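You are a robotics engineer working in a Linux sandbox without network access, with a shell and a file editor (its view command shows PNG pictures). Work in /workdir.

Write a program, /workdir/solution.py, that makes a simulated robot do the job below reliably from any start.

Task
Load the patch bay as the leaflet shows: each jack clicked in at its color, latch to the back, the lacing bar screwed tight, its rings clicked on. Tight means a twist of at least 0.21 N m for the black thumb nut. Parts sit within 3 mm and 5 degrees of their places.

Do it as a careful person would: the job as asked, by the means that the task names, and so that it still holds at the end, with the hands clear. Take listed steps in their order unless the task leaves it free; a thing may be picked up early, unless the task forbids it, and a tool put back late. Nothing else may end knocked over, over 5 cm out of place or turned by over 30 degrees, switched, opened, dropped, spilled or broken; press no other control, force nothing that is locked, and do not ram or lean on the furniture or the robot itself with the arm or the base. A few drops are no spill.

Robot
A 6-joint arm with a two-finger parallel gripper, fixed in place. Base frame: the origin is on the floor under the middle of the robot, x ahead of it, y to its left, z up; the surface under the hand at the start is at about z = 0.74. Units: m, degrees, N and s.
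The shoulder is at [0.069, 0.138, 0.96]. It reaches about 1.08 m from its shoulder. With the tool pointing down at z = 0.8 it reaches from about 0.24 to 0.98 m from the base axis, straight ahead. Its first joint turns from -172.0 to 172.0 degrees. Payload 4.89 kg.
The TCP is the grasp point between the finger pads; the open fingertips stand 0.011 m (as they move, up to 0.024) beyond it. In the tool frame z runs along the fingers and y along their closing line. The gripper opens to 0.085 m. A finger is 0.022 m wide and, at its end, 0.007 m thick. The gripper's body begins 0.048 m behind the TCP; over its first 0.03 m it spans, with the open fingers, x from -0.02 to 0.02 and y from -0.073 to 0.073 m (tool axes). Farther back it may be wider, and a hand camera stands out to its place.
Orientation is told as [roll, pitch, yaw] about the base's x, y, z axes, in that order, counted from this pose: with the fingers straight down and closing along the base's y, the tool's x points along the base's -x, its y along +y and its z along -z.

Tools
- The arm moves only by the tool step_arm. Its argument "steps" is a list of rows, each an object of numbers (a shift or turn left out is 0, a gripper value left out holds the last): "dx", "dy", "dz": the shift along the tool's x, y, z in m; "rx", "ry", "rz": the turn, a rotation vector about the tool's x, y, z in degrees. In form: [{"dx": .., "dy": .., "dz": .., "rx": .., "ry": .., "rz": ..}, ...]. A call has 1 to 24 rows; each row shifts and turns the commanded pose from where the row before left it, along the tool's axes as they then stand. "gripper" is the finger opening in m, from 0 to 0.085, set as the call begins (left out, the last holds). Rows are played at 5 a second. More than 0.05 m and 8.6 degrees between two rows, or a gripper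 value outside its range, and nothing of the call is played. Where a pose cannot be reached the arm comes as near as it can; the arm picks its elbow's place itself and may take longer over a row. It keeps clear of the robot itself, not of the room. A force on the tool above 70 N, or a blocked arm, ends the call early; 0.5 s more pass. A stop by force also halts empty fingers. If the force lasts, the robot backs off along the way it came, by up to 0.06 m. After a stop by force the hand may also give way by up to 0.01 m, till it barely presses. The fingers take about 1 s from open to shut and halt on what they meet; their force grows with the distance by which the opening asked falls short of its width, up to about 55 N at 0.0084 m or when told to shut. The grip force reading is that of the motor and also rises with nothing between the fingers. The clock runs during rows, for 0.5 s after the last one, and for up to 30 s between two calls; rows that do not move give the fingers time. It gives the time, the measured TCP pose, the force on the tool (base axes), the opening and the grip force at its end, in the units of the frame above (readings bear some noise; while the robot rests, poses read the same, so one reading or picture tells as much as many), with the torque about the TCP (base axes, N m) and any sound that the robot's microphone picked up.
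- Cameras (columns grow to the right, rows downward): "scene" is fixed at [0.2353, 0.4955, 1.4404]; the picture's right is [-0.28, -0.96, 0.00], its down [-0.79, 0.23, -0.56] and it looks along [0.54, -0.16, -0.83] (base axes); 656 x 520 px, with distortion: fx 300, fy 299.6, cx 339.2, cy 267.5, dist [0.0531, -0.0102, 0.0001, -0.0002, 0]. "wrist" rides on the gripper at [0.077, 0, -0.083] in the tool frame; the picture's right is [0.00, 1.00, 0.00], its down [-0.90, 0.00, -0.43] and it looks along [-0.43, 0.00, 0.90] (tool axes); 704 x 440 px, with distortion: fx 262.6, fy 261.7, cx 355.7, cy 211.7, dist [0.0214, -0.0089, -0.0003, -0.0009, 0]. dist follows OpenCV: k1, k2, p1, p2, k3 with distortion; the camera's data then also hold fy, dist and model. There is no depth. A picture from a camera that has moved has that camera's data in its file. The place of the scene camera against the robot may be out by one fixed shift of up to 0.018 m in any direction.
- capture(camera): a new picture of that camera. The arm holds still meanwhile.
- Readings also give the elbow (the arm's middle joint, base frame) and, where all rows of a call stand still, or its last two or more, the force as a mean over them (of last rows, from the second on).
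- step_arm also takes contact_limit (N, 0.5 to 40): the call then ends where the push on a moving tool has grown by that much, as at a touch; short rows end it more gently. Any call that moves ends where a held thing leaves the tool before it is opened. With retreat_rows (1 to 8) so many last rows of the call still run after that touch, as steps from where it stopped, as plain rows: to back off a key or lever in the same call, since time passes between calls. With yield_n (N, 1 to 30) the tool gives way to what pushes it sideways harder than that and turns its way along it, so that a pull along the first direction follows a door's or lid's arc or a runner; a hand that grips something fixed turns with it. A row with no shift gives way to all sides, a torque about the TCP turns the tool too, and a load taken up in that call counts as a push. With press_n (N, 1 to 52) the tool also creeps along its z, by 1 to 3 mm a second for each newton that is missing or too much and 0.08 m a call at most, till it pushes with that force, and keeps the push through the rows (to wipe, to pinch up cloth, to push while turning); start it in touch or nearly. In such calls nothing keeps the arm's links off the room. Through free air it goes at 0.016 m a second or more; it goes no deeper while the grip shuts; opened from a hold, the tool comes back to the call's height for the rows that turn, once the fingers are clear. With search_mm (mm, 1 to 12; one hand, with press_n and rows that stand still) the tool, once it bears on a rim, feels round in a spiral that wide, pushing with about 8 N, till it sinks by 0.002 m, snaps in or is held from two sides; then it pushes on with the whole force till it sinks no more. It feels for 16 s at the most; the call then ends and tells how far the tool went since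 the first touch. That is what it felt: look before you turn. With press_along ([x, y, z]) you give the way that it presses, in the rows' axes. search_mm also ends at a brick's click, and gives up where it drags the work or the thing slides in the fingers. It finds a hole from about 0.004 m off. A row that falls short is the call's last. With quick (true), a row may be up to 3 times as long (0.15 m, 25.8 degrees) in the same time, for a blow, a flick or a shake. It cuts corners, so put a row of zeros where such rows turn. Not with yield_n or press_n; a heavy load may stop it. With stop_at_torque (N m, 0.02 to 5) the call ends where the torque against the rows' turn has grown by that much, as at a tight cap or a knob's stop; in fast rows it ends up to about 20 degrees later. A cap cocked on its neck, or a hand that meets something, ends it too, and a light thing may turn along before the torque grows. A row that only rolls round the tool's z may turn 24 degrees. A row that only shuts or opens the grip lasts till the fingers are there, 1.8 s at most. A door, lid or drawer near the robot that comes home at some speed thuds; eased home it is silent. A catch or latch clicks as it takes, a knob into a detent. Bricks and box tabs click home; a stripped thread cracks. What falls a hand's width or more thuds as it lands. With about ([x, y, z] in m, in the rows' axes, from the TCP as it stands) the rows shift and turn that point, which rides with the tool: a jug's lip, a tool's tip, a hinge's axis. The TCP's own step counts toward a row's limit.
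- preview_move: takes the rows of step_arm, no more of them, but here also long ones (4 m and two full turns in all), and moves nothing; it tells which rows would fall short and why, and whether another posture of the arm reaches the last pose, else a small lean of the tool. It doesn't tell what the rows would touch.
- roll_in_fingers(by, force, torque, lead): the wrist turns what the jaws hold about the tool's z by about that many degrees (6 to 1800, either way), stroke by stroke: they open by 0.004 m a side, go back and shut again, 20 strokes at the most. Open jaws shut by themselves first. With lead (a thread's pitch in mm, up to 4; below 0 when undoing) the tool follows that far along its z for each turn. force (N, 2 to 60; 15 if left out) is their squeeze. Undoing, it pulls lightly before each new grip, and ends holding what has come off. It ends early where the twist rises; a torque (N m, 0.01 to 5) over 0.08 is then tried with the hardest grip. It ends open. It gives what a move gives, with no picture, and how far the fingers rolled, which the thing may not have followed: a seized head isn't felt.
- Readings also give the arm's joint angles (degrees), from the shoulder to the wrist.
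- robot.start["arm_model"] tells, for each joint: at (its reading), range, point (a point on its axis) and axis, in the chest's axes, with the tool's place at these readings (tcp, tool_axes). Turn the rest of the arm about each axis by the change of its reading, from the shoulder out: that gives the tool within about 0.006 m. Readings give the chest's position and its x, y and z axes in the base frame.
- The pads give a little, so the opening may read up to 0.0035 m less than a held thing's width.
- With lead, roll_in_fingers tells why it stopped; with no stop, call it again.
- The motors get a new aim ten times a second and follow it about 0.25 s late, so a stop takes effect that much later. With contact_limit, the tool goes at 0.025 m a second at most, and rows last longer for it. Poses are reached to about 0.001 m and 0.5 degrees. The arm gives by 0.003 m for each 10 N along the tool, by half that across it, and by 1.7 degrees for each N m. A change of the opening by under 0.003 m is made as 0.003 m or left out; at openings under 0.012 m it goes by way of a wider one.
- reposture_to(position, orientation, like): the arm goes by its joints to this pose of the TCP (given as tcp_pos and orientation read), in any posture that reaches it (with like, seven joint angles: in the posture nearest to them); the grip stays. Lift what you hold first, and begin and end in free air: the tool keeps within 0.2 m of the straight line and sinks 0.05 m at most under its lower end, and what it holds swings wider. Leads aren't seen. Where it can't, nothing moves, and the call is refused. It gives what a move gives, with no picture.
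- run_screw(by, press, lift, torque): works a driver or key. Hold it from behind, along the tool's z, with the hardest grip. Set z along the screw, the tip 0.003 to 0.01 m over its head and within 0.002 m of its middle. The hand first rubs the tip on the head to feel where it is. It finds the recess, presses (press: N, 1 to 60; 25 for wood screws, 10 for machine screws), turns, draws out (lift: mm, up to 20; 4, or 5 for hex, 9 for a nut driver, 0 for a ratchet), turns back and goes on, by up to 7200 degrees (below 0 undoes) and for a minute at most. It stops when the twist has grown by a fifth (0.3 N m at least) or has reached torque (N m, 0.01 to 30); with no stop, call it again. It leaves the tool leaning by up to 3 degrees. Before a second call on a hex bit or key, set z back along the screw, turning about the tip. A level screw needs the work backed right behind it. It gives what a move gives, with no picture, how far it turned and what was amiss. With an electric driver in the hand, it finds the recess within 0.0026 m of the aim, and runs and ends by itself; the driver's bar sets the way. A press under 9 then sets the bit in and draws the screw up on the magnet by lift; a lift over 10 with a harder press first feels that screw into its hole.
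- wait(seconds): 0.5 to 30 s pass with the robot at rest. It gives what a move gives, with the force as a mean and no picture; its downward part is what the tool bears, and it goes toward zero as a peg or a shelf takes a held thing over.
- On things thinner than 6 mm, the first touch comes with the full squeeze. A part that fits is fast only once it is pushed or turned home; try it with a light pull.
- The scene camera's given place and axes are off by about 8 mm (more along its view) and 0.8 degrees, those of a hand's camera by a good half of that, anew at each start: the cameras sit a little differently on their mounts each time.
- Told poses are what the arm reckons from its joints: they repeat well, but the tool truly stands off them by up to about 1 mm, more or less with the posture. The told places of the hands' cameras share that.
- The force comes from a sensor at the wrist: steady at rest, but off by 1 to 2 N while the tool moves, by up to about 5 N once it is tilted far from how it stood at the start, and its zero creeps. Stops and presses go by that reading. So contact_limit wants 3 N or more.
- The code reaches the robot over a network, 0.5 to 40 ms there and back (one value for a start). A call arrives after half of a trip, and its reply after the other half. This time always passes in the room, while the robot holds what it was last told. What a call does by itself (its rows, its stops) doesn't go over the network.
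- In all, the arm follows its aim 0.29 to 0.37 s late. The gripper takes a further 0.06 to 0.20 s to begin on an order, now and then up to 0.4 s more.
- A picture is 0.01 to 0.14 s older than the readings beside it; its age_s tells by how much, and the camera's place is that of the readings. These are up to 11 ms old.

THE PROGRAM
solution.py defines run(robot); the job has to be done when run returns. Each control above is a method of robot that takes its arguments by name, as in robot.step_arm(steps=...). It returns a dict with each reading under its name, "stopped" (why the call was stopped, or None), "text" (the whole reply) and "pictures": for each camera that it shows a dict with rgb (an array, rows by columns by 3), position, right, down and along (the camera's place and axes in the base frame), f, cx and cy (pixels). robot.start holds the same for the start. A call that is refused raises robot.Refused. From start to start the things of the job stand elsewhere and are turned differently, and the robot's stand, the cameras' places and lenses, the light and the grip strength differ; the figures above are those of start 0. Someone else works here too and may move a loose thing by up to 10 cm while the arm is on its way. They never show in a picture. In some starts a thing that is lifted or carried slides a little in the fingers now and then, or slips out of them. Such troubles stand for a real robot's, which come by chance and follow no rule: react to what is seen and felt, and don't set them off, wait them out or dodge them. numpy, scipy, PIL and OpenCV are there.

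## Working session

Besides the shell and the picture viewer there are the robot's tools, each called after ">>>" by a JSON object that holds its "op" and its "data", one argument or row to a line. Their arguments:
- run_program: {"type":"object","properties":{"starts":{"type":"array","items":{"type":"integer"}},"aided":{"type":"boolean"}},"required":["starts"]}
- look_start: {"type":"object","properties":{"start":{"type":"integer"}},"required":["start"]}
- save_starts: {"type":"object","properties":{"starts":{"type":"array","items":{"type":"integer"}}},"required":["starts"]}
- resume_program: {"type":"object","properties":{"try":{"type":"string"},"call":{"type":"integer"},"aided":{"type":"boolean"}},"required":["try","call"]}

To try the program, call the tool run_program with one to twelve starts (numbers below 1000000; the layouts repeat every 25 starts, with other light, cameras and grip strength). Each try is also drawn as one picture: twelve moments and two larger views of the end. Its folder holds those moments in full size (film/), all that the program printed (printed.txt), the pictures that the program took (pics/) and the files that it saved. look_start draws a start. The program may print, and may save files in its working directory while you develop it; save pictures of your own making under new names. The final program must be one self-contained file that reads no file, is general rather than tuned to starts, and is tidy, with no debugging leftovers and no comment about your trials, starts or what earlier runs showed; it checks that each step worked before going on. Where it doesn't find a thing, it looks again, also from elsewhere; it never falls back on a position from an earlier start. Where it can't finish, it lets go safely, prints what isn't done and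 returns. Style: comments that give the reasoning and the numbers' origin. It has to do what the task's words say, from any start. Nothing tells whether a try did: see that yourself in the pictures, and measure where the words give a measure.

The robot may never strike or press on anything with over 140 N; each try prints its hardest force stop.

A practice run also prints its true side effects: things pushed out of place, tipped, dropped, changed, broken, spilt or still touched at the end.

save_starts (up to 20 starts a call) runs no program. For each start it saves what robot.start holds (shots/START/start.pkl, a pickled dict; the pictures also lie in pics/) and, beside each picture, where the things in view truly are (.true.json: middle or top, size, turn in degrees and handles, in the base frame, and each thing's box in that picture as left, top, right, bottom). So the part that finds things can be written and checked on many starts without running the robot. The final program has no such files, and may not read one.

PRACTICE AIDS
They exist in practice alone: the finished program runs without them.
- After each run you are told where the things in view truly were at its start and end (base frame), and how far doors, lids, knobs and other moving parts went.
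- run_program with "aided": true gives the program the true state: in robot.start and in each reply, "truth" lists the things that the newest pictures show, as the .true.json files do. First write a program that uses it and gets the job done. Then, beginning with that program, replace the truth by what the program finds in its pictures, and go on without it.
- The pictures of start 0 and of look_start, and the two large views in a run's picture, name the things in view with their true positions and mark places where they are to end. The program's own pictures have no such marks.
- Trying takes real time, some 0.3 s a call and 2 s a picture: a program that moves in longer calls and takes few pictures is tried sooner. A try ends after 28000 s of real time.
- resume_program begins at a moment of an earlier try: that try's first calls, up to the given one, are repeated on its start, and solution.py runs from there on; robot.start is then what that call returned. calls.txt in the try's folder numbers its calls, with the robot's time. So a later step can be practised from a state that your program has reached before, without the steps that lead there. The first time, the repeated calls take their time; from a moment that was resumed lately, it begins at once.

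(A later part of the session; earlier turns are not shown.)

```bash
cd /workdir; cat src/p6*.py
```

```text
# ------------------------------------------------------------------------------------- the job

TABLE = 740     # the table's height as the task gives it; the calibration then measures it
HIGH = 1095     # TCP height for looking round; the leaflets reach up to about 1000
STROKE = 300    # what the last joint can turn in one go, with 25 degrees to spare at each end
LEAD = 1.0      # the studs are M6
THREAD = 6.1    # how far a nut still has to go once its first turn has caught


class Job:
    def __init__(self, robot):
        self.robot, self.arm = robot, Arm(robot)
        self.mount, self.wood = Frame(), None
        self.bench = self.planner = None
        self.held = None        # the part in the hand, in the tool's frame
        self.missed = None      # the part that was lost or not found, where it was last known
        self.attempt = 0        # of the present step; each looks from somewhere else

    # Getting to know the place

    def picture(self):
        picture = self.robot.capture(camera="wrist")["pictures"]["wrist"]
        view = View(picture, self.arm.measured, self.arm.width, self.mount)
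        if self.wood is None:
            self.wood = wood_colour([view])
        view.sort_colours(self.wood)
        return view

    def look_from_above(self, radius, azimuth, pitch):
        arm, azimuth = self.arm, azimuth + 12 * (self.attempt % 2)
        pose = arm.around(radius, azimuth, HIGH, azimuth, pitch)
        if self.planner:
            self.travel(pose)
        else:
            above = np.r_[arm.pose[:2], HIGH, arm.pose[3:]]
            arm.move(above, *arm.swing(above, pose)[1:], settle=2)
        return self.picture()

    def find_panel(self):
        """Looks to both sides of where the hand starts, ever further out."""
        middle = self.arm.azimuth(self.arm.pose)
        for radius, step in itertools.product((560, 680), (0, 1, -1, 2, -2, 3, -3)):
            view = self.look_from_above(radius, middle + 24 * step, -8)
            view.sort_colours(wood_colour([view]))
            if panel := spot_panel(view, TABLE):
                return panel
        raise Trouble("the panel does not show anywhere")

    def survey(self, panel):
        """Two rings of views that cover all the table within reach."""
        middle, steps = self.arm.azimuth(panel.origin), np.arange(-48, 49, 24)
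        if self.arm.azimuth(self.arm.pose) > middle:
            steps = -steps
        for radius, pitch, order in ((500, 0, steps), (730, -18, steps[::-1])):
            for step in order:
                yield self.look_from_above(radius, middle + step, pitch)

    def study_strip(self, panel):
        """Views of the strip. Turning shows the camera's sideways offset, tilting its height."""
        views = []
        for x, yaw, pitch, distance in (
                (0, 0, 5, 200), (0, 0, 25, 200), (0, 0, -20, 230), (-150, 0, 5, 200),
                (-80, -90, 0, 250), (60, -80, 20, 250), (150, 0, 5, 200), (80, 90, 0, 250),
                (-60, 80, 20, 250), (0, 40, 0, 260)):
            pose = self.planner.viewpoint(panel @ (x, 0, STRIP_TOP), distance + 15 * self.attempt,
                                          panel.yaw + 90 + yaw, pitch)
            if self.planner.room([pose], self.arm.opening, height=CRUISE) > 20:
                self.travel(pose)
                views.append(self.picture())
        return views

    def get_bearings(self):
        """Finds panel, table and leaflet, calibrates the camera, and lists the loose parts."""
        panel = self.find_panel()
        views = list(self.survey(panel))
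        self.wood = wood_colour(views)
        for view in views:
            view.sort_colours(self.wood)
        self.planner = Planner(self.arm, Bench(panel, views))
        close = self.study_strip(panel)
        self.mount, panel = calibrate(close, spot_panel(close[0], TABLE) or panel)
        colours = strip_colours(close[0], panel)
        if not colours:
            raise Trouble("the colour strip cannot be read")
        for view in views:
            view.set_mount(self.mount)
        self.bench = self.planner.bench = Bench(panel, views, colours)
        self.bench.notice_bar(views)
        for view in views + close:
            self.bench.notice(view)

    # Looking for parts

    def look_at(self, point, distance, yaws=None):
        """A view of a place, with as little turning and tilting of the hand as will do."""
        arm, yaw = self.arm, self.arm.pose[3] + 70 * (self.attempt > 1)
        yaws = yaw + np.arange(0, 360, 30) if yaws is None else yaws
        for pitch, extra in ((5, 0), (5, 40), (-12, 20), (-12, 70), (-25, 60), (-32, 140)):
            poses = [self.planner.viewpoint(point, distance + extra, way, pitch) for way in yaws]
            for pose in sorted(poses, key=lambda pose: abs(wrap(pose[3] - yaw))):
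                if self.planner.room([pose], arm.opening, self.held, height=CRUISE) > 15:
                    self.travel(pose)
                    return self.picture()
        raise Trouble("there is no room to look at a place")

    def search_panel(self, name, near):
        """Looks for a part that has fallen on or against the panel."""
        bench, panel = self.bench, self.bench.panel
        yaws = panel.yaw + np.array([90, -90])
        places = [panel @ (x, PORT_Y, PLATE_TOP) for x in (-150, 0, 150)]
        for place in sorted(places, key=lambda place: level_distance(place, near)):
            view = self.look_at(place, 200, yaws)
            for pixel in bench.strays(view, name)[:2]:
                spot = view.on_plane(pixel, place[2])
                pair = [self.look_at(spot + x * panel.axes[:, 0], 160, yaws) for x in (-45, 45)]
                if part := bench.locate(name, pair):
                    bench.loose.append(part)
                    return

    def search(self, name, near=None):
        """Looks ever more thoroughly for the parts of a kind that are not on the list."""
        bench = self.bench

        def take_in(view):
            bench.notice_bar([view]) if name == "bar" else bench.notice(view)

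        def stages():
            # A shove carries a part 100 mm, and one that is dropped bounces about as far.
            if near is not None:
                yield take_in(self.look_at(near, 330))
                if bench.off_board(near) < 100 and name != "bar":
                    yield self.search_panel(name, near)
            for part in list(bench.loose):      # from afar, one kind can pass for another
                if bench.lacking(part.name) < 0 and part in bench.loose:
                    part.coarseness = math.inf
                    yield take_in(self.look_at(part.middle, 170))
            for view in self.survey(bench.panel):
                yield take_in(view)
            if name != "bar":
                yield self.search_panel(name, bench.panel.origin)
            for y, x in itertools.product((-140, 130, -10), range(-600, 601, 200)):
                place = bench.panel @ (x, y, 0)
                if bench.inside(place) > 0 and self.arm.radius(place) < 1100:
                    yield take_in(self.look_at(place, 280))

        for _ in stages():
            if bench.lacking(name) <= 0:
                break
        note("sought", name, bench.lacking(name))

    def examine(self, part, grasp):
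        """Looks closely at a part before it is taken. Gives it as it then shows, or None."""
        def found(view):
            return next((p for p in self.bench.notice(view)
                         if level_distance(p.middle, place) < 16), None)

        place, seen, pose = part.middle, None, backed(grasp.pose, 70)
        if part.astray:     # it has only just been located
            return part
        if part.name == "bar":
            seen = self.examine_bar(part)
        else:
            # From just behind the grasp it shows between the fingers, unless the camera hangs low.
            opening = round(grasp.width + 12)
            if grasp.pose[4] > -10 and self.attempt < 2 and self.planner.room([pose], opening) > 8:
                self.open(opening)
                self.travel(pose)
                seen = found(self.picture())
            seen = seen or found(self.look_at(place, 150))
        if not seen:
            self.bench.loose = [p for p in self.bench.loose if p is not part]
            self.bench.mirages += [place] * (self.bench.inside(place) < 10)
            self.missed = part
        return seen

    def examine_bar(self, bar):
        """Sets the bar's frame from its two holes, since they have to meet the studs."""
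        for distance in (210, 280, 230):
            view = self.look_at(bar.middle, distance, bar.frame.yaw + np.array([90, -90]))
            score, rough = spot_bar(view, bar.frame, 120, range(-15, 16))
            holes = [dark_dot(view, rough @ Frame(origin=(x, 0, BAR.high[2])), 3.7, 6)
                     for x in STUDS]
            if all(hole is not None for hole in holes) \
                    and abs(level_distance(*holes) - np.ptp(STUDS)) < 3:
                bar.frame = Frame(turn(UP, bearing(holes[1] - holes[0])),
                                  np.mean(holes, axis=0) - BAR.high[2] * UP)
                return bar
            if score > BAR_SCORE:
                bar.frame = rough
        return None

    def check_grip(self):
        """Fits the held jack in a picture, which tells which end is up and where its latch is."""
        view, held = self.picture(), self.held
        outline = Outline(view, held.name, view.tool @ held.middle, view.clear, doubt=1)
        # The latch holds the jack's body 3 mm off one pad, and that gap shows plainly.
        ways = [held.frame, *(held.frame.turned(axis, 180, held.middle) for axis in (UP, X, Y))]
        costs = [outline.cost(outline.refine(view.tool @ way, view.tool.axes.T[:1], ()))
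                 for way in ways]
        note("grip", held.name, np.round(costs))
        held.frame = ways[np.argmin(np.multiply(costs, (1, 1.1, 1.3, 1.3)))]    # the first is likeliest

    # Moving and handling

    def travel(self, pose):
        self.arm.move(*self.planner.route(pose, self.held), settle=2)

    def open(self, opening):
        if abs(self.arm.width - opening) > 2.5:     # the gripper makes no smaller changes
            self.arm.grip(opening)

    def over(self, pose):
        """How high the hand stands over a pose."""
        return self.arm.measured.origin[2] - pose[2]

    def pick(self, part, grasp):
        arm = self.arm
        self.open(grasp.opening)
        self.travel(backed(grasp.pose, APPROACH))
        blocked = arm.feel(grasp.pose, 8)
        # The pads centre the part and square it; the other ways it stays where it lay.
        lag = (arm.measured.inverse() @ grasp.pose[:3]) * (1, 0, 1)
        width = 0 if blocked else arm.grip(0)
        note("pick", part.name, grasp.purpose, grasp.pose.round(1), grasp.opening, "width", round(width, 1), lag.round(1))
        self.bench.loose.remove(part)
        # The pads give a little, and the nut's flutes differ by 2 mm.
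        true = abs(width - grasp.width) < 2.5 and not part.astray
        if true or width > 10 and grasp.purpose != "fit":
            self.held = Part(part.name, grasp.held.frame.moved(lag), placed=true, astray=part.astray)
            return
        self.open(grasp.opening)
        arm.move(backed(arm.pose, APPROACH), step=15)
        self.planner.failed.append(grasp.pose)
        if part.astray:
            self.missed = part
        else:
            self.bench.loose.append(Part(part.name, part.frame))    # to be looked at afresh
        raise Trouble("the fingers met something on their way" if blocked else
                      f"the grip is {width:.1f} mm wide, not {grasp.width:.1f}")

    def let_go(self, play):
        """Opens by so much to each side, and draws back along the fingers."""
        self.arm.grip(self.arm.width + 2 * play)
        self.held = None
        self.arm.move(backed(self.arm.pose, APPROACH), step=15, settle=0)

    def put(self, pose):
        """Sets the held part down on the table, feeling for anything that has been moved there."""
        held = self.held
        self.travel(shifted(pose, 30 * UP))
        self.arm.move(shifted(pose, -12 * UP), step=5, contact_limit=4)
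        gap, frame = self.over(pose), self.arm.measured @ held.frame
        note("put", pose.round(1), round(gap, 1))
        if gap > 14 + 8 * held.astray:      # the lowest part is 15 mm high
            raise Trouble("something is in the way of putting a part down")
        # A part that has slid in the fingers touches early, and may have turned as well.
        frame = resting(held.shape, frame.axes, frame @ held.shape.middle, self.bench.floor)
        self.bench.loose.append(Part(held.name, frame, placed=held.placed and abs(gap) < 2.5))
        if held.astray:     # it will settle in a way of its own
            rest = resting(held.shape, held.shape.rests[0], frame.origin, self.bench.floor)
            self.bench.loose[-1].frame = rest
        self.let_go(6)

    def put_back(self):
        """Looks at the table, and sets the held part down on a free spot."""
        arm, bench = self.arm, self.bench
        self.travel(np.r_[arm.pose[:2], max(arm.pose[2], bench.floor + 170), arm.pose[3:]])
        view = self.picture()
        view.clear &= ~view.covered([view.tool @ self.held.points], margin=25)
        bench.notice(view)
        grasp = Grasp("shift", arm.pose, arm.width, self.held, arm.pose[4])
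        pose = self.planner.free_spot(grasp, bench.panel)
        if pose is None:
            raise Trouble("there is no free spot to put a part down")
        self.put(pose)

    def choose(self, name, goal):
        """The part to take next for a kind, and its grasp: one of that kind, or one in the way."""
        bench, plan = self.bench, self.planner.plan
        if self.missed and bench.lacking(self.missed.name) > 0:
            self.search(self.missed.name, np.r_[self.missed.middle[:2], bench.floor])
        self.missed = None
        if not any(part.name == name for part in bench.loose):
            self.search(name)
        # What has fallen on the panel comes first, and what may be a table leg comes last.
        parts = sorted((part for part in bench.loose if part.name == name or part.astray),
                       key=lambda part: (not part.astray, bench.inside(part.middle) < 10,
                                         level_distance(part.middle, self.arm.pose)))
        if not parts:
            raise Missing("no such part shows anywhere")
        for need, part in itertools.product(NEEDS, parts[:1] if parts[0].astray else parts):
            if grasp := plan(part, goal, need):
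                return part, grasp
        near = sorted(bench.loose, key=lambda part: level_distance(part.middle, parts[0].middle))
        for part in near[1:4]:
            if level_distance(part.middle, parts[0].middle) < 120 \
                    and (grasp := plan(part, goal, 1, ("shift",))):
                return part, grasp
        bench.loose.remove(parts[0])
        self.missed = parts[0]
        raise Trouble("there is no room to take the part")

    def fetch(self, name, goal):
        """Gets a part into the grip that it is fitted in, and gives the pose that fits it."""
        plan = self.planner.plan
        for _ in range(8):
            part, grasp = self.choose(name, goal)
            purposes = ("fit", "stand", "shift") if part.name == name else ("shift",)
            part = self.examine(part, grasp)
            if part is None or part.name != grasp.held.name:
                continue
            grasp = next(filter(None, (plan(part, goal, need, purposes) for need in NEEDS)), None)
            if grasp is None:
                continue
            self.pick(part, grasp)
            if grasp.purpose != "fit":
                self.put(grasp.end)
                continue
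            self.arm.move(shifted(self.arm.pose, 40 * UP), step=20)
            if name in JACK_ORDER:
                self.check_grip()
            if (pose := self.planner.fitting(self.held, goal, grasp.pose[3])) is not None:
                return pose
            self.put_back()
        raise Trouble("the part could not be brought into the right grip")

    # Fitting

    def lower(self, pose, entry):
        """Feels down from above where the part would first touch; gives the height that is left."""
        self.travel(shifted(pose, (entry + 15) * UP))      # it may have slid down in the fingers
        hover(self)
        self.arm.feel(shifted(pose, -3 * UP), 4)
        note("touch", round(self.over(pose), 1), (self.bench.panel.inverse() @ self.arm.measured.origin).round(1))
        return self.over(pose)

    def holds_fast(self):
        """Takes off the push, and tries the part with a light pull."""
        self.arm.press(2, rows=5)
        return self.arm.feel(shifted(self.arm.pose, 6 * UP), 4)

    def click_in(self, name, goal, entry):
        """Feels a jack into its port, or a ring on to the bar, and presses it home."""
        arm, pose = self.arm, self.fetch(name, goal)
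        for attempt in range(4):
            if attempt == 2 and name in JACK_ORDER:
                # A port is keyed, so the latch may be on the other side after all.
                self.held.frame = self.held.frame.turned(UP, 180, self.held.middle)
                if (pose := self.planner.fitting(self.held, goal, pose[3])) is None:
                    break
            if self.lower(pose, entry) > entry + 4:
                raise Trouble("the part meets something above its place")
            clicked = arm.press(25, search_mm=3)
            note("search", clicked, round(self.over(pose), 1), (self.bench.panel.inverse() @ self.arm.measured.origin).round(1))
            for force in (38, 50):      # push fits need up to 45 N; that is safe once it has entered
                if not clicked and self.over(pose) < entry - 2.5:
                    clicked = arm.press(force, rows=5)
                    note("press", force, clicked, round(self.over(pose), 1))
            arm.press(2, rows=5)
            if self.over(pose) < entry - 3 if clicked else self.over(pose) < 2 and self.holds_fast():
                return self.let_go(3.5)
            arm.move(np.r_[arm.pose[:2], pose[2] + entry + 8, arm.pose[3:]], step=5)
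        raise Trouble("the part did not click in")

    def slide_on(self, name, goal, entry):
        """Lowers a spacer or the bar over the studs, down to its seat."""
        arm, pose = self.arm, self.fetch(name, goal)
        gap = self.lower(pose, entry)
        for _ in range(3):
            if gap > 3:
                arm.press(10, search_mm=2.5)
                arm.press(2, rows=4)
                arm.feel(np.r_[arm.pose[:2], pose[2] - 3, arm.pose[3:]], 4)
                gap = self.over(pose)
                note("slide", round(gap, 1), (self.bench.panel.inverse() @ self.arm.measured.origin).round(1))
        if gap > 3:
            raise Trouble("the part does not go down over the stud")
        self.let_go(4)

    def screw_on(self, name, goal, entry):
        """Starts a nut on its stud, runs it down in long strokes and tightens it."""
        arm, pose = self.arm, self.fetch(name, goal)
        first = np.r_[pose[:3], arm.azimuth(pose) - 10 + STROKE / 2, 0]
        self.lower(first, entry)
        arm.press(8, search_mm=2)
        # It is turned under a light push, and not let go, until the thread has caught.
        arm.roll(STROKE, press_n=6)
        note("caught", round(self.over(pose), 1))
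        if not self.holds_fast():
            raise Trouble("the nut's thread did not catch")
        self.held, height = None, THREAD
        for _ in range(12):     # it needs 7 or 8 strokes
            arm.grip(37)
            arm.roll(arm.pose[3] - first[3])
            arm.move(shifted(first, max(height, 0) * UP))
            if abs(arm.grip(0) - 27) > 3:
                raise Missing("the nut is no longer on its stud")
            jammed = arm.roll(STROKE, LEAD, stop_at_torque=0.1)
            height -= LEAD * (first[3] - arm.pose[3]) / 360
            note("stroke", jammed, round(height, 1), round(self.over(pose), 1), arm.reply["force"], arm.reply["torque"])
            if jammed and height < 2.5 and self.tighten():
                return arm.move(backed(arm.pose, APPROACH), step=15)
        raise Missing("the nut does not come tight on the bar")

    def tighten(self):
        """Twists the nut to 0.32 N m, which is 0.21 and the 0.1 by which a reading may be off."""
        arm = self.arm
        arm.grip(37)
        arm.roll(arm.pose[3] - arm.azimuth(arm.pose))
        arm.reply = self.robot.roll_in_fingers(by=90, force=30, torque=0.32, lead=LEAD)
        arm.aim, arm.opening = arm.measured, round(arm.width)
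        arm.adopt()
        note("tighten", arm.reply["stopped"], arm.reply.get("fingers rolled"), arm.width)
        return "rose to the torque" in (arm.reply["stopped"] or "")

    # The steps

    def recover(self):
        """Gets clear after a trouble; a part that is still in the hand goes back on the table."""
        arm = self.arm
        arm.adopt()
        if self.held and arm.grip(0) > 10:
            return self.put_back()
        if self.held:
            self.held, self.missed = None, Part(self.held.name, arm.measured @ self.held.frame)
        if self.bench and arm.pose[2] < self.bench.floor + 150:
            arm.move(backed(arm.pose, APPROACH), step=15, contact_limit=15)
        self.open(max(arm.width, 35))

    def persist(self, title, action, *arguments):
        """Tries a step till it has worked."""
        for self.attempt in range(8):
            try:
                if self.attempt:
                    self.recover()
                return action(*arguments)
            except (Trouble, self.robot.Refused) as trouble:
                print(f"{title}: {trouble}; trying again")
        raise Missing("it failed eight times")

    def steps(self):
        """The leaflet's steps in order: title, method, kind, place, and how far it has to go in."""
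        for name in JACK_ORDER:
            for port, x in enumerate(CELLS):
                if self.bench.colours[port] == name:
                    yield (f"{name} jack in port {port + 1}", self.click_in, name,
                           (x, PORT_Y, JACK_SEAT), PORT_RIM - JACK_SEAT)
        for name, method, seat, top, xs in (
                ("spacer", self.slide_on, PLATE_TOP, STUD_TIP, STUDS),
                ("bar", self.slide_on, BAR_SEAT, STUD_TIP, (0,)),
                ("nut", self.screw_on, BAR_TOP, STUD_TIP, STUDS),
                ("ring", self.click_in, RING_SEAT, BAR_TOP, PIPS)):
            for number, x in enumerate(xs, 1):
                yield f"{name} {number} of {len(xs)}", method, name, (x, STUD_Y, seat), top - seat

    def install(self, title, method, name, place, entry):
        goal = self.bench.panel @ Frame(origin=place)
        self.persist(title, method, name, goal, entry)
        self.bench.fitted.append(Part(name, goal))

    def withdraw(self):
        """Leaves nothing in the hand, and lifts it clear of the work."""
        arm = self.arm
        if self.held:
            self.persist("letting go", self.recover)
        if self.bench:
            self.open(max(arm.width, 35))
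            self.travel(self.planner.raised(np.r_[arm.pose[:4], 0], self.bench.floor + 250, 0))


def note(*a):
    pass


def hover(job):
    pass


def run(robot):
    job, left = Job(robot), ["finding the panel", "all of the leaflet's steps"]
    try:
        job.persist(left[0], job.get_bearings)
        steps = list(job.steps())
        left = [step[0] for step in steps]
        for step in steps:
            job.install(*step)
            left.pop(0)
        print("Done: all jacks and rings clicked in, and both nuts are tight.")
    except Missing as reason:
        print(f"Stopped at {left[0]}: {reason}. Not done: {', '.join(left)}.")
    try:
        job.withdraw()
    except (Trouble, Missing, robot.Refused) as reason:
        print(f"The hand could not be drawn clear: {reason}.")
```

```bash
cd /workdir; cat src/p3*.py src/p4*.py
```

```text
# ------------------------------------------------------------------------------------ pictures

# Colours are judged by log(R/G) and log(B/G) relative to the table's wood, which takes out the
# light, the camera's cast and the shadows. In that plane each plastic lies along a ray from the
# wood: the ray's direction and tolerance, and how far out a pixel is surely of that colour.
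HUES = {"red": (15, 27, 0.32), "orange": (-47, 29, 0.32), "yellow": (-94, 17, 0.30),
        "green": (193, 40, 0.28), "blue": (120, 24, 0.58)}
GREY = heading(118)[:2]     # white, cream, metal and black lie on blue's ray, at 0.1 to 0.4


def log_colour(rgb, floor=1):
    logs = np.log(cv2.GaussianBlur(np.float32(rgb), (0, 0), 0.6) + floor)
    return logs[..., ::2] - logs[..., 1:2], logs.mean(2)


def wood_colour(views):
    """The wood's chroma: the warmest of the large, even areas in the pictures."""
    chroma = np.vstack([log_colour(v.rgb)[0][v.clear & (v.rgb.min(2) > 40)] for v in views])
    counts, reds, blues = np.histogram2d(*chroma.T, bins=100, range=[(-1, 1), (-1, 1)])
    counts = cv2.blur(counts, (5, 5)) * 25 / len(chroma)
    peaks = np.argwhere((counts > 0.06) & (counts == cv2.dilate(counts, np.ones((7, 7)))))
    i, j = max(peaks, key=lambda peak: peak[0] - peak[1])
    return np.median(chroma[np.abs(chroma - (reds[i], blues[j])).max(1) < 0.07], axis=0)


def grown(mask, pixels):
    size = 2 * int(pixels) + 1
    return cv2.dilate(np.float32(mask), cv2.getStructuringElement(cv2.MORPH_ELLIPSE, (size, size)))


def peak(scores):
    """The best score of a map, and its place (column, row) to a fraction of a cell."""
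    _, best, _, (col, row) = cv2.minMaxLoc(scores)
    place = np.array([col, row], float)
    for k, (line, i) in enumerate(((scores[row], col), (scores[:, col], row))):
        if 0 < i < len(line) - 1:
            place[k] += (line[i - 1] - line[i + 1]) / (2 * (line[i - 1] + line[i + 1]) - 4 * best - 1e-9)
    return best, place


class View:
    """One wrist picture, freed of the lens's distortion, with the camera's place."""

    def __init__(self, picture, tool, opening, mount):
        self.lens = np.array([[picture["f"], 0, picture["cx"]],
                              [0, picture.get("fy", picture["f"]), picture["cy"]], [0, 0, 1]])
        self.size = picture["rgb"].shape[1::-1]
        maps = cv2.initUndistortRectifyMap(self.lens, np.array(picture.get("dist", [0.0] * 5)),
                                           None, self.lens, self.size, cv2.CV_32FC1)
        self.rgb = cv2.remap(picture["rgb"], *maps, cv2.INTER_CUBIC,
                             borderMode=cv2.BORDER_REPLICATE)
        self.told = Frame(np.transpose([picture[k] for k in ("right", "down", "along")]),
                          1000 * np.array(picture["position"]))
        self.tool, self.opening = tool, opening
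        self.set_mount(mount)

    def set_mount(self, mount):
        """Applies the camera's offset from its told place, and marks what the hand hides."""
        self.camera = self.told @ mount
        tip, gap = fingertip(self.opening), self.opening / 2
        edge = [(PAD_HALF + 6, tip + 8), (PAD_HALF, tip), (-PAD_HALF, tip), (-PAD_HALF, tip - 30)]
        slot = self.project(self.tool @ ([(x, 1 - gap, z) for x, z in edge]
                                         + [(x, gap - 1, z) for x, z in edge[::-1]]))
        self.rows = int(slot[[1, -2], 1].min()) - 5
        clear = np.zeros(self.size[::-1], np.uint8)
        clear[:self.rows] = 1       # the rows above the fingertips, and the slot between the fingers
        self.clear = cv2.fillPoly(clear, [np.int32(np.round(slot))], 1) > 0

    def project(self, points, camera=None):
        camera = camera or self.camera
        rays = (np.asarray(points, float) - camera.origin) @ camera.axes @ self.lens.T
        return rays[..., :2] / np.maximum(rays[..., 2:], 1)

    def on_plane(self, pixel, height):
        ray = self.camera.axes @ np.linalg.solve(self.lens, np.r_[pixel, 1])
        return self.camera.origin + ray * (height - self.camera.origin[2]) / min(ray[2], -1e-3)

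    def pixel_size(self, point):
        return max((point - self.camera.origin) @ self.camera.axes[:, 2], 1) / self.lens[0, 0]

    def shows(self, points):
        """Whether all the points lie in the part of the picture that the hand leaves free."""
        pixels = np.int32(np.clip(self.project(points), -1, 1e4)).reshape(-1, 2)
        return bool((pixels > 2).all() and (pixels < np.array(self.size) - 2).all()
                    and self.clear[pixels[:, 1], pixels[:, 0]].all())

    def coarseness(self, point):
        """How poorly the view tells a place on the table: far off and slanting is poor."""
        sight = self.camera.origin - point
        return (sight @ sight) / max(sight[2], 1) / self.lens[0, 0]

    def covered(self, solids, margin=2):
        """The pixels that these convex solids cover, with a margin of some pixels."""
        mask = np.zeros(self.size[::-1], np.uint8)
        for solid in solids:
            # What reaches behind the camera is cut off 20 mm in front of it.
            depths = (solid - self.camera.origin) @ self.camera.axes[:, 2] - 20
            front, back = np.flatnonzero(depths > 0), np.flatnonzero(depths <= 0)
            cuts = [solid[i] + (solid[j] - solid[i]) * depths[i] / (depths[i] - depths[j])
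                    for i in front for j in back]
            if len(front):
                pixels = np.round(self.project(np.vstack([solid[front], *cuts])))
                cv2.fillConvexPoly(mask, cv2.convexHull(np.int32(pixels)), 1)
        return grown(mask, margin) > 0

    def flatten(self, image, frame, half, cell):
        """An image as it falls on a frame's x-y plane: columns along x and rows along y."""
        xs, ys = (np.arange(-round(h / cell), round(h / cell) + 1) * cell for h in half)
        pixels = self.project(frame @ np.dstack([*np.meshgrid(xs, ys), np.zeros((len(ys), len(xs)))]))
        return cv2.remap(np.float32(image), np.float32(np.clip(pixels, -9, 9999)), None,
                         cv2.INTER_LINEAR)

    def sort_colours(self, wood):
        """Gives each pixel its share, 0 to 1, of each colour class."""
        balanced = self.rgb * np.float32(np.exp([-wood[0], 0, -wood[1]]))
        # The floor of 6 grey levels keeps the grain in dark places from passing for colour.
        chroma, light = log_colour(balanced, floor=6)
        near = self.clear & (np.abs(chroma).max(2) < 0.07)

        def local_wood(values):     # sheen and shade change slowly across the table
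            small = [cv2.GaussianBlur(cv2.resize(np.float32(v), None, fx=1 / 8, fy=1 / 8,
                                                 interpolation=cv2.INTER_AREA), (0, 0), 4)
                     for v in (values * near, near)]
            overall = np.median(values[near]) if near.any() else np.median(values)
            return cv2.resize((small[0] + 0.01 * overall) / (small[1] + 0.01), self.size)

        if near.sum() > 2000:
            chroma = chroma - np.dstack([local_wood(chroma[..., k]) for k in (0, 1)])
        light = light - local_wood(light)
        strength = np.linalg.norm(chroma, axis=2)
        hue = np.degrees(np.arctan2(chroma[..., 1], chroma[..., 0]))
        shares = {}
        for name, (direction, tolerance, sure) in HUES.items():
            own = strength * (np.abs(wrap(hue - direction)) < tolerance)
            core = grown(own * (own > sure), 2)
            # An edge pixel mixes plastic and wood, so its colour is set against its neighbours'.
            shares[name] = (core > 0) * np.minimum(own / (0.75 * np.clip(core, sure, 0.9)), 1)
        plain = grown(sum(shares.values()) > 0.5, 1) == 0
        # A nut's sheen reaches 0.47 below the wood's log brightness, a spacer's shade 0.3.
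        grey, darkness = chroma @ GREY * plain, ramp(-light, 0.28, 0.48)
        shares["pale"] = ramp(grey / np.clip(grown(grey, 2), 0.16, 0.35), 0.2, 0.8) * (1 - darkness)
        shares["dark"] = np.maximum(ramp(grey, 0.035, 0.13) * darkness,
                                    ramp(-light, 0.65, 1.05) * plain)
        shares["wood"] = np.clip(1 - sum(shares.values()), 0, 1)
        shares["white"] = shares["pale"] * ramp(light, -0.2, -0.05)     # unlike the plate's sheen
        shares["brass"] = shares["yellow"] + shares["orange"]
        self.shares = {name: np.float16(share) for name, share in shares.items()}

    def share(self, *names):
        """These classes' share of each pixel that the hand leaves free."""
        return sum(np.float32(self.shares[name]) for name in names) * self.clear


# ---------------------------------------------------------------------- finding the fixed things

def best_layout(view, plane, zones, reach, angles, cell):
    """Slides and turns a layout over a level plane; gives its best score and its frame there.

    A zone is (map, weight, x, y, length, depth): the map's mean over that rectangle counts with
    that weight.
    """
    extent = max(math.hypot(abs(x) + dx / 2, abs(y) + dy / 2) for _, _, x, y, dx, dy in zones)
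    maps = {id(z[0]): z[0] for z in zones}
    maps = {k: view.flatten(m, plane, (reach + extent,) * 2, cell) for k, m in maps.items()}
    size, inner = next(iter(maps.values())).shape, round(reach / cell)
    middle, results = size[0] // 2, []
    for angle in angles:
        warp = cv2.getRotationMatrix2D((middle, middle), angle, 1)
        turned = {k: cv2.warpAffine(m, warp, size) for k, m in maps.items()}
        total = 0
        for image, weight, x, y, length, depth in zones:
            mean = cv2.blur(turned[id(image)], (int(length / cell) | 1, int(depth / cell) | 1))
            total = total + weight * cv2.getRectSubPix(mean, (2 * inner + 1,) * 2,
                                                       (middle + x / cell, middle + y / cell))
        score, place = peak(total)
        axes = turn(UP, angle)
        results.append((score, plane @ Frame(axes, axes @ np.r_[(place - inner) * cell, 0])))
    return max(results, key=lambda result: result[0])


def strip_colours(view, panel):
    """The kind of jack that each cell asks for; None unless those are the jacks that there are."""
    names = []
    for x in CELLS:
        plane = panel @ Frame(origin=(x, 0, STRIP_TOP))
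        names.append(max(JACK_ORDER, key=lambda name: view.flatten(
            view.shares[KINDS[name][1]], plane, (8, 7), 1).mean()))
    return names if all(names.count(name) == KINDS[name][2] for name in JACK_ORDER) else None


def spot_panel(view, floor):
    """The panel's rough frame, by its look: a coloured strip with a dark plate behind it."""
    colour = view.share("blue", "yellow", "red", "green")
    dark, wood = view.share("dark"), view.share("wood")
    zones = [(colour, 1, 0, 0, 288, 18), (wood, 0.6, 0, -24, 288, 14), (dark, 0.5, 0, 37, 280, 24),
             (wood, 0.4, -160, 0, 24, 14), (wood, 0.4, 160, 0, 24, 14)]
    plane = Frame(origin=view.on_plane((view.size[0] / 2, view.rows / 2), floor + STRIP_TOP))
    _, frame = best_layout(view, plane, zones, 330, range(0, 360, 5), 5)
    _, frame = best_layout(view, frame, zones, 30, np.arange(-5, 5.5), 2)
    panel = frame.moved(-STRIP_TOP * UP)
    return panel if view.shows(panel @ STRIP) and strip_colours(view, panel) else None


FINE = 0.3      # mm per pixel of the flattened strip; a cell's pitch is a whole number of these


def strip_picture(view, panel):
    return view.flatten(view.rgb, panel @ Frame(origin=(0, 0, STRIP_TOP)), (165, 24), FINE)


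def strip_marks(view, panel, sample, reach):
    """Where the sample's cells show in a view, as rows of (x on the strip, column, row)."""
    flat, marks, slack = strip_picture(view, panel), [], round(reach / FINE)
    for x in CELLS:
        # The patch spans the cell with its number, and a little of the neighbours' colours.
        middle, size = np.array(flat.shape[1::-1]) // 2 + (round(x / FINE), 0), np.array([89, 65])
        patch = cv2.getRectSubPix(sample, size.tolist(), middle.tolist())
        around = cv2.getRectSubPix(flat, (size + 2 * slack).tolist(), middle.tolist())
        score, place = peak(cv2.matchTemplate(around, patch, cv2.TM_CCOEFF_NORMED))
        plane = panel @ Frame(origin=np.r_[(place - slack) * FINE + (x, 0), STRIP_TOP])
        if score > 0.8 and np.abs(place - slack).max() < slack and view.shows(plane @ box(13, 10, 0)):
            marks.append((x, *view.project(plane.origin)))
    return np.reshape(marks, (-1, 3))


def strip_offset(sample):
    """The strip's frame within the sample, by the dark borders round its cells."""
    smooth, steps = cv2.GaussianBlur(sample, (0, 0), 1.5), np.arange(-15, 16)
    # A border has two edges about 2 mm apart; the second blur melts them into one.
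    dy, dx = (cv2.GaussianBlur(np.linalg.norm(slope, axis=2), (0, 0), 1.2 / FINE)
              for slope in np.gradient(smooth, axis=(0, 1)))
    row, column = np.array(dx.shape) // 2
    side, end, half = (round(length / FINE) for length in (PITCH, STRIP_DEPTH / 2, 6 * PITCH))
    along = sum(dx[row - 25:row + 26, column + k * side + steps].sum(0) for k in range(-6, 7))
    shifts = []
    for first in (column - half, column):
        across = sum(dy[row + k * end + steps, first:first + half].sum(1) for k in (-1, 1))
        shifts.append((peak(np.add.outer(across, along))[1] - 15) * FINE)
    skew = bearing(shifts[1] - shifts[0] + (6 * PITCH, 0))
    return Frame(turn(UP, skew), np.r_[np.mean(shifts, axis=0), 0])


def calibrate(views, panel):
    """Fits the camera's mount and the panel's frame to views of the strip from several sides.

    The camera sits some 5 mm and 0.5 degrees off its told place, while the parts need 1 mm.
    """
    def frames(values):
        return (Frame(turn(values[:3], 1), values[3:6]),
                Frame(turn(UP, panel.yaw + values[6]), panel.origin + values[7:10]))

    def misses(values):
        mount, frame = frames(values)
        # The sample's scale is free, since it is only as true as the height it was made for.
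        points = [frame @ (np.outer(m[:, 0] * (1 + values[10] / 150), X) + STRIP_TOP * UP) for m in marks]
        return np.concatenate([(view.project(p, view.told @ mount) - m[:, 1:]).ravel()
                               for view, p, m in zip(views, points, marks)])

    def sample(shown):
        whole = [strip_picture(view, panel) for view in shown if view.shows(panel @ STRIP)]
        if not whole:
            raise Trouble("no view shows the whole colour strip")
        return np.median(whole, axis=0)

    # At first only the first view can serve as the sample, as the others don't yet agree with it.
    for shown, reach in ((views[:1], 11), (views, 6), (views, 3), (views, 3)):
        panel = panel @ strip_offset(sample(shown))
        cells = sample(shown)
        marks = [strip_marks(view, panel, cells, reach) for view in views]
        if sum(len(m) >= 6 for m in marks) < 5:
            raise Trouble("too few views show the colour strip")
        fit = least_squares(misses, np.zeros(11), loss="soft_l1", f_scale=0.4)
        mount, panel = frames(fit.x)
        for view in views:
            view.set_mount(mount)
    if np.median(np.abs(fit.fun)) > 0.3:        # a sound fit misses by 0.1 pixels
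        raise Trouble("the views of the colour strip do not agree")
    return mount, panel @ strip_offset(sample(views))


def table_edge(views, panel):
    """The table's outline: the hull of the patch of wood on which the panel stands."""
    cell, half = 10, 1100
    wood, seen = np.zeros((2, 2 * half // cell + 1, 2 * half // cell + 1))
    for view in views:
        # Slanting rays count for less: along them, the gap to the next table is hidden.
        offsets = np.mgrid[-half:half + 1:cell, -half:half + 1:cell][::-1].transpose(1, 2, 0)
        eye = panel.inverse() @ view.camera.origin
        steep = ramp(np.linalg.norm(offsets - eye[:2], axis=2) / eye[2], 1.7, 0.5)
        wood += steep * view.flatten(view.share("wood"), panel, (half, half), cell)
        seen += steep * view.flatten(view.clear, panel, (half, half), cell)
    solid = cv2.morphologyEx(np.uint8(wood > 0.6 * seen + 0.01), cv2.MORPH_OPEN, np.ones((5, 5)))
    _, labels = cv2.connectedComponents(solid)
    near = labels[half // cell - 30:half // cell + 30, half // cell - 30:half // cell + 30]
    if not near.any():
        raise Trouble("no table shows round the panel")
    cells = np.argwhere(labels == np.bincount(near[near > 0]).argmax())[:, ::-1] * cell - half
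    return cv2.convexHull(np.float32((panel @ np.c_[cells, np.zeros(len(cells))])[:, :2]))


def spot_leaflet(view, panel):
    """The leaflet's frame and a score, by the corners and the lower edge of its white sheet."""
    pale, wood = view.share("pale"), view.share("wood")
    zones = [(pale, 1, 0, 9, 400, 10), (wood, 1, 0, -9, 400, 10)]
    for side in (-1, 1):
        zones += [(pale, 0.25, side * (LEAFLET_HALF - 14), 10, 16, 12),
                  (wood, 0.25, side * (LEAFLET_HALF + 18), 6, 16, 12)]
    return best_layout(view, panel @ Frame(origin=(0, 240, 0)), zones, 260, range(-30, 31, 2), 4)


def spot_bar(view, plane, reach, angles):
    """The bar's frame and a score, by its look: a pale band with wood round it."""
    pale, wood = view.share("pale"), view.share("wood")
    zones = [(pale, 1, 0, 0, 350, 10)]
    for side in (-1, 1):
        zones += [(wood, 0.3, 0, side * 15, 350, 8), (wood, 0.2, side * 187, 0, 10, 10)]
    score, frame = best_layout(view, plane.moved(BAR.high[2] * UP), zones, reach, angles, 3)
    return score, frame.moved(-BAR.high[2] * UP)


def dark_dot(view, plane, radius, reach):
    """The middle of a dark dot on a light face, near the plane's origin; None if none shows."""
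    cell = 0.25
    if not view.shows(plane @ box(radius + reach, radius + reach, 0)):
        return None
    rim, inner = round((radius + 2.2) / cell), round(reach / cell)
    flat = view.flatten(view.rgb[..., 2], plane, ((rim + inner) * cell,) * 2, cell)
    distance = np.hypot(*np.mgrid[-rim:rim + 1, -rim:rim + 1]) * cell
    score, place = peak(cv2.matchTemplate(flat, np.float32(ramp(distance, radius - 1, radius + 1)),
                                          cv2.TM_CCOEFF_NORMED))
    return plane @ np.r_[(place - inner) * cell, 0] if score > 0.6 else None


# ---------------------------------------------------------------------- finding the loose parts

class Outline:
    """Compares a part's outline with the colours of a picture, in a window round a point."""

    def __init__(self, view, name, point, usable, doubt=0.15):
        self.view, (self.shape, colour, _) = view, KINDS[name]
        self.grain = view.pixel_size(point)
        self.radius = np.linalg.norm(self.shape.high - self.shape.low) / 2
        corners = view.project(point + box(*[0.8 * self.radius + 6] * 3))
        self.corner = np.clip(corners.min(0), 0, np.array(view.size) - 8).astype(int)
        far = np.clip(corners.max(0), self.corner + 8, view.size).astype(int)
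        window = np.s_[self.corner[1]:far[1], self.corner[0]:far[0]]
        own, brass = view.shares[colour][window], view.shares["brass"][window]
        layers = [np.minimum(own + brass, 1), brass] if self.shape.brass else [own]
        self.share = np.float32(np.dstack(layers))
        self.wood = np.float32(view.shares["wood"][window][..., None])
        # Only its own colours speak for the part and only wood against it. Anything else may be
        # its dark mouth, a shaded face or a thing in front of it, and counts little.
        known = np.minimum(self.share[..., :1] + self.wood, 1)
        self.share /= doubt + (1 - doubt) * known
        self.weight = np.float32((doubt + (1 - doubt) * known) * usable[window][..., None])
        self.splits = np.cumsum([len(piece) for piece in self.shape.pieces])[:-1]

    def draw(self, frame, fine=4):
        """The part as it would show, drawn oversize and then shrunk for smooth edges."""
        shape, (rows, columns, layers) = self.shape, self.share.shape
        pixels = (self.view.project(frame @ shape.points) - self.corner + 0.5) * fine - 0.5
        pieces = np.split(np.int32(np.clip(pixels * 16, -1e6, 1e6)), self.splits)
        paints = [(255, 255 * (k in shape.brass)) for k in range(len(pieces))]
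        # Brass sits on one end of a part, and is drawn last when that end faces the camera.
        facing = (frame.inverse() @ self.view.camera.origin - shape.middle)[2] \
            * (shape.pieces[-1].mean(0) - shape.middle)[2] > 0
        image = np.zeros((rows * fine, columns * fine, layers), np.uint8)
        for piece, paint in list(zip(pieces, paints))[::1 if facing else -1]:
            cv2.fillConvexPoly(image, cv2.convexHull(piece), paint, shift=4)
        image = cv2.resize(image, (columns, rows), interpolation=cv2.INTER_AREA)
        return cv2.GaussianBlur(np.float32(image) / 255, (0, 0), 0.7).reshape(self.share.shape)

    def misses(self, frame):
        return (np.sqrt(self.weight) * (self.draw(frame) - self.share)).ravel()

    def cost(self, frame):
        """The area, in square mm, by which outline and colour disagree."""
        return float((self.misses(frame) ** 2).sum()) * self.grain ** 2

    def match(self, frame):
        """Overlap over union in and closely round the outline; 0 if most of it is hidden."""
        drawn = self.draw(frame)
        weight = self.weight * grown(drawn[..., 0] > 0.5, 1 + 3 / self.grain)[..., None]
        if (self.weight * drawn).sum() < 0.45 * drawn.sum() + 1:
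            return 0.0
        weight = weight * (1, 0.5)[:drawn.shape[2]]     # bright brass can look just like wood
        return float((weight * np.minimum(drawn, self.share)).sum()
                     / (weight * np.maximum(drawn, self.share)).sum())

    def bare(self, frame):
        """Whether plain table shows over most of the outline, so that the part is not there."""
        drawn = self.draw(frame)[..., :1]
        return (drawn * self.weight * self.wood).sum() > 0.55 * drawn.sum() + 1

    def surrounded(self, frame):
        """The share of wood in a band round the outline."""
        drawn = self.draw(frame)[..., 0] > 0.5
        band = grown(drawn, 2 + 6 / self.grain) > grown(drawn, 1 + 2 / self.grain)
        return float(self.wood[band].sum() / max(band.sum(), 1))

    def refine(self, frame, slides=(X, Y), spins=(UP,), others=()):
        """Gauss-Newton over these shifts and turns, with the outlines in other views if given."""
        def misses(start, units):
            trial = nudged(start, units)
            return np.concatenate([outline.misses(trial) for outline in (self, *others)])

        def nudged(start, units):       # a unit of each is about half a pixel
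            for axis, amount in zip(spins, units[len(slides):]):
                start = start.turned(axis, amount * 45 * self.grain / self.radius,
                                     start @ self.shape.middle)
            return start.moved(0.5 * self.grain * units[:len(slides)] @ np.array(slides))

        # Turning a round part about its own axis changes nothing.
        spins = [axis for axis in spins if self.shape.period or abs(axis @ frame.axes[:, 2]) < 0.9]
        count = len(slides) + len(spins)
        for _ in range(10):
            slopes = np.array([misses(frame, u / 2) - misses(frame, -u / 2) for u in np.eye(count)])
            units = np.linalg.solve(slopes @ slopes.T + 0.3 * np.eye(count),
                                    -slopes @ misses(frame, np.zeros(count)))
            frame = nudged(frame, np.clip(units, -4, 4))
            if np.abs(units).max() < 0.15:
                break
        return frame

    def search(self, point, floor):
        """Tries every way of lying and every heading near a point, and gives the best frame."""
        shape, view, slack = self.shape, self.view, round(9 / self.grain)
        gain = cv2.copyMakeBorder(self.weight * (2 * self.share - 1), *[slack] * 4, cv2.BORDER_CONSTANT)
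        pixel, found = view.project(point), []
        for index, rest in enumerate(shape.rests):
            tries = []
            for angle in range(0, (shape.period or 1) if abs(rest[2, 2]) > 0.5 else 360, 12):
                frame = resting(shape, turn(UP, angle) @ rest, point, floor)
                middle = frame @ shape.middle
                drawn = self.draw(frame.moved(view.on_plane(pixel, middle[2]) - middle), 2)
                score, place = peak(cv2.matchTemplate(gain, drawn, cv2.TM_CCORR))
                tries.append((score, angle, frame.moved(view.on_plane(pixel + place - slack, middle[2]) - middle)))
            tries.sort(key=lambda t: -t[0])
            # An outline also fits fairly well end for end, so the best other heading is kept too.
            rival = [t for t in tries if abs(wrap(t[1] - tries[0][1])) > 50][:1]
            # The ways of lying that come only from a fall have to fit better, the more so from afar.
            extra = 12 * self.grain ** 3 * (index >= shape.usual)
            found += [(extra - score * self.grain ** 2, extra, frame) for score, _, frame in tries[:1] + rival]
        fits = [(extra, self.refine(frame)) for _, extra, frame in sorted(found, key=lambda f: f[0])[:4]]
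        return min(fits, key=lambda fit: fit[0] + self.cost(fit[1]))[1]
```

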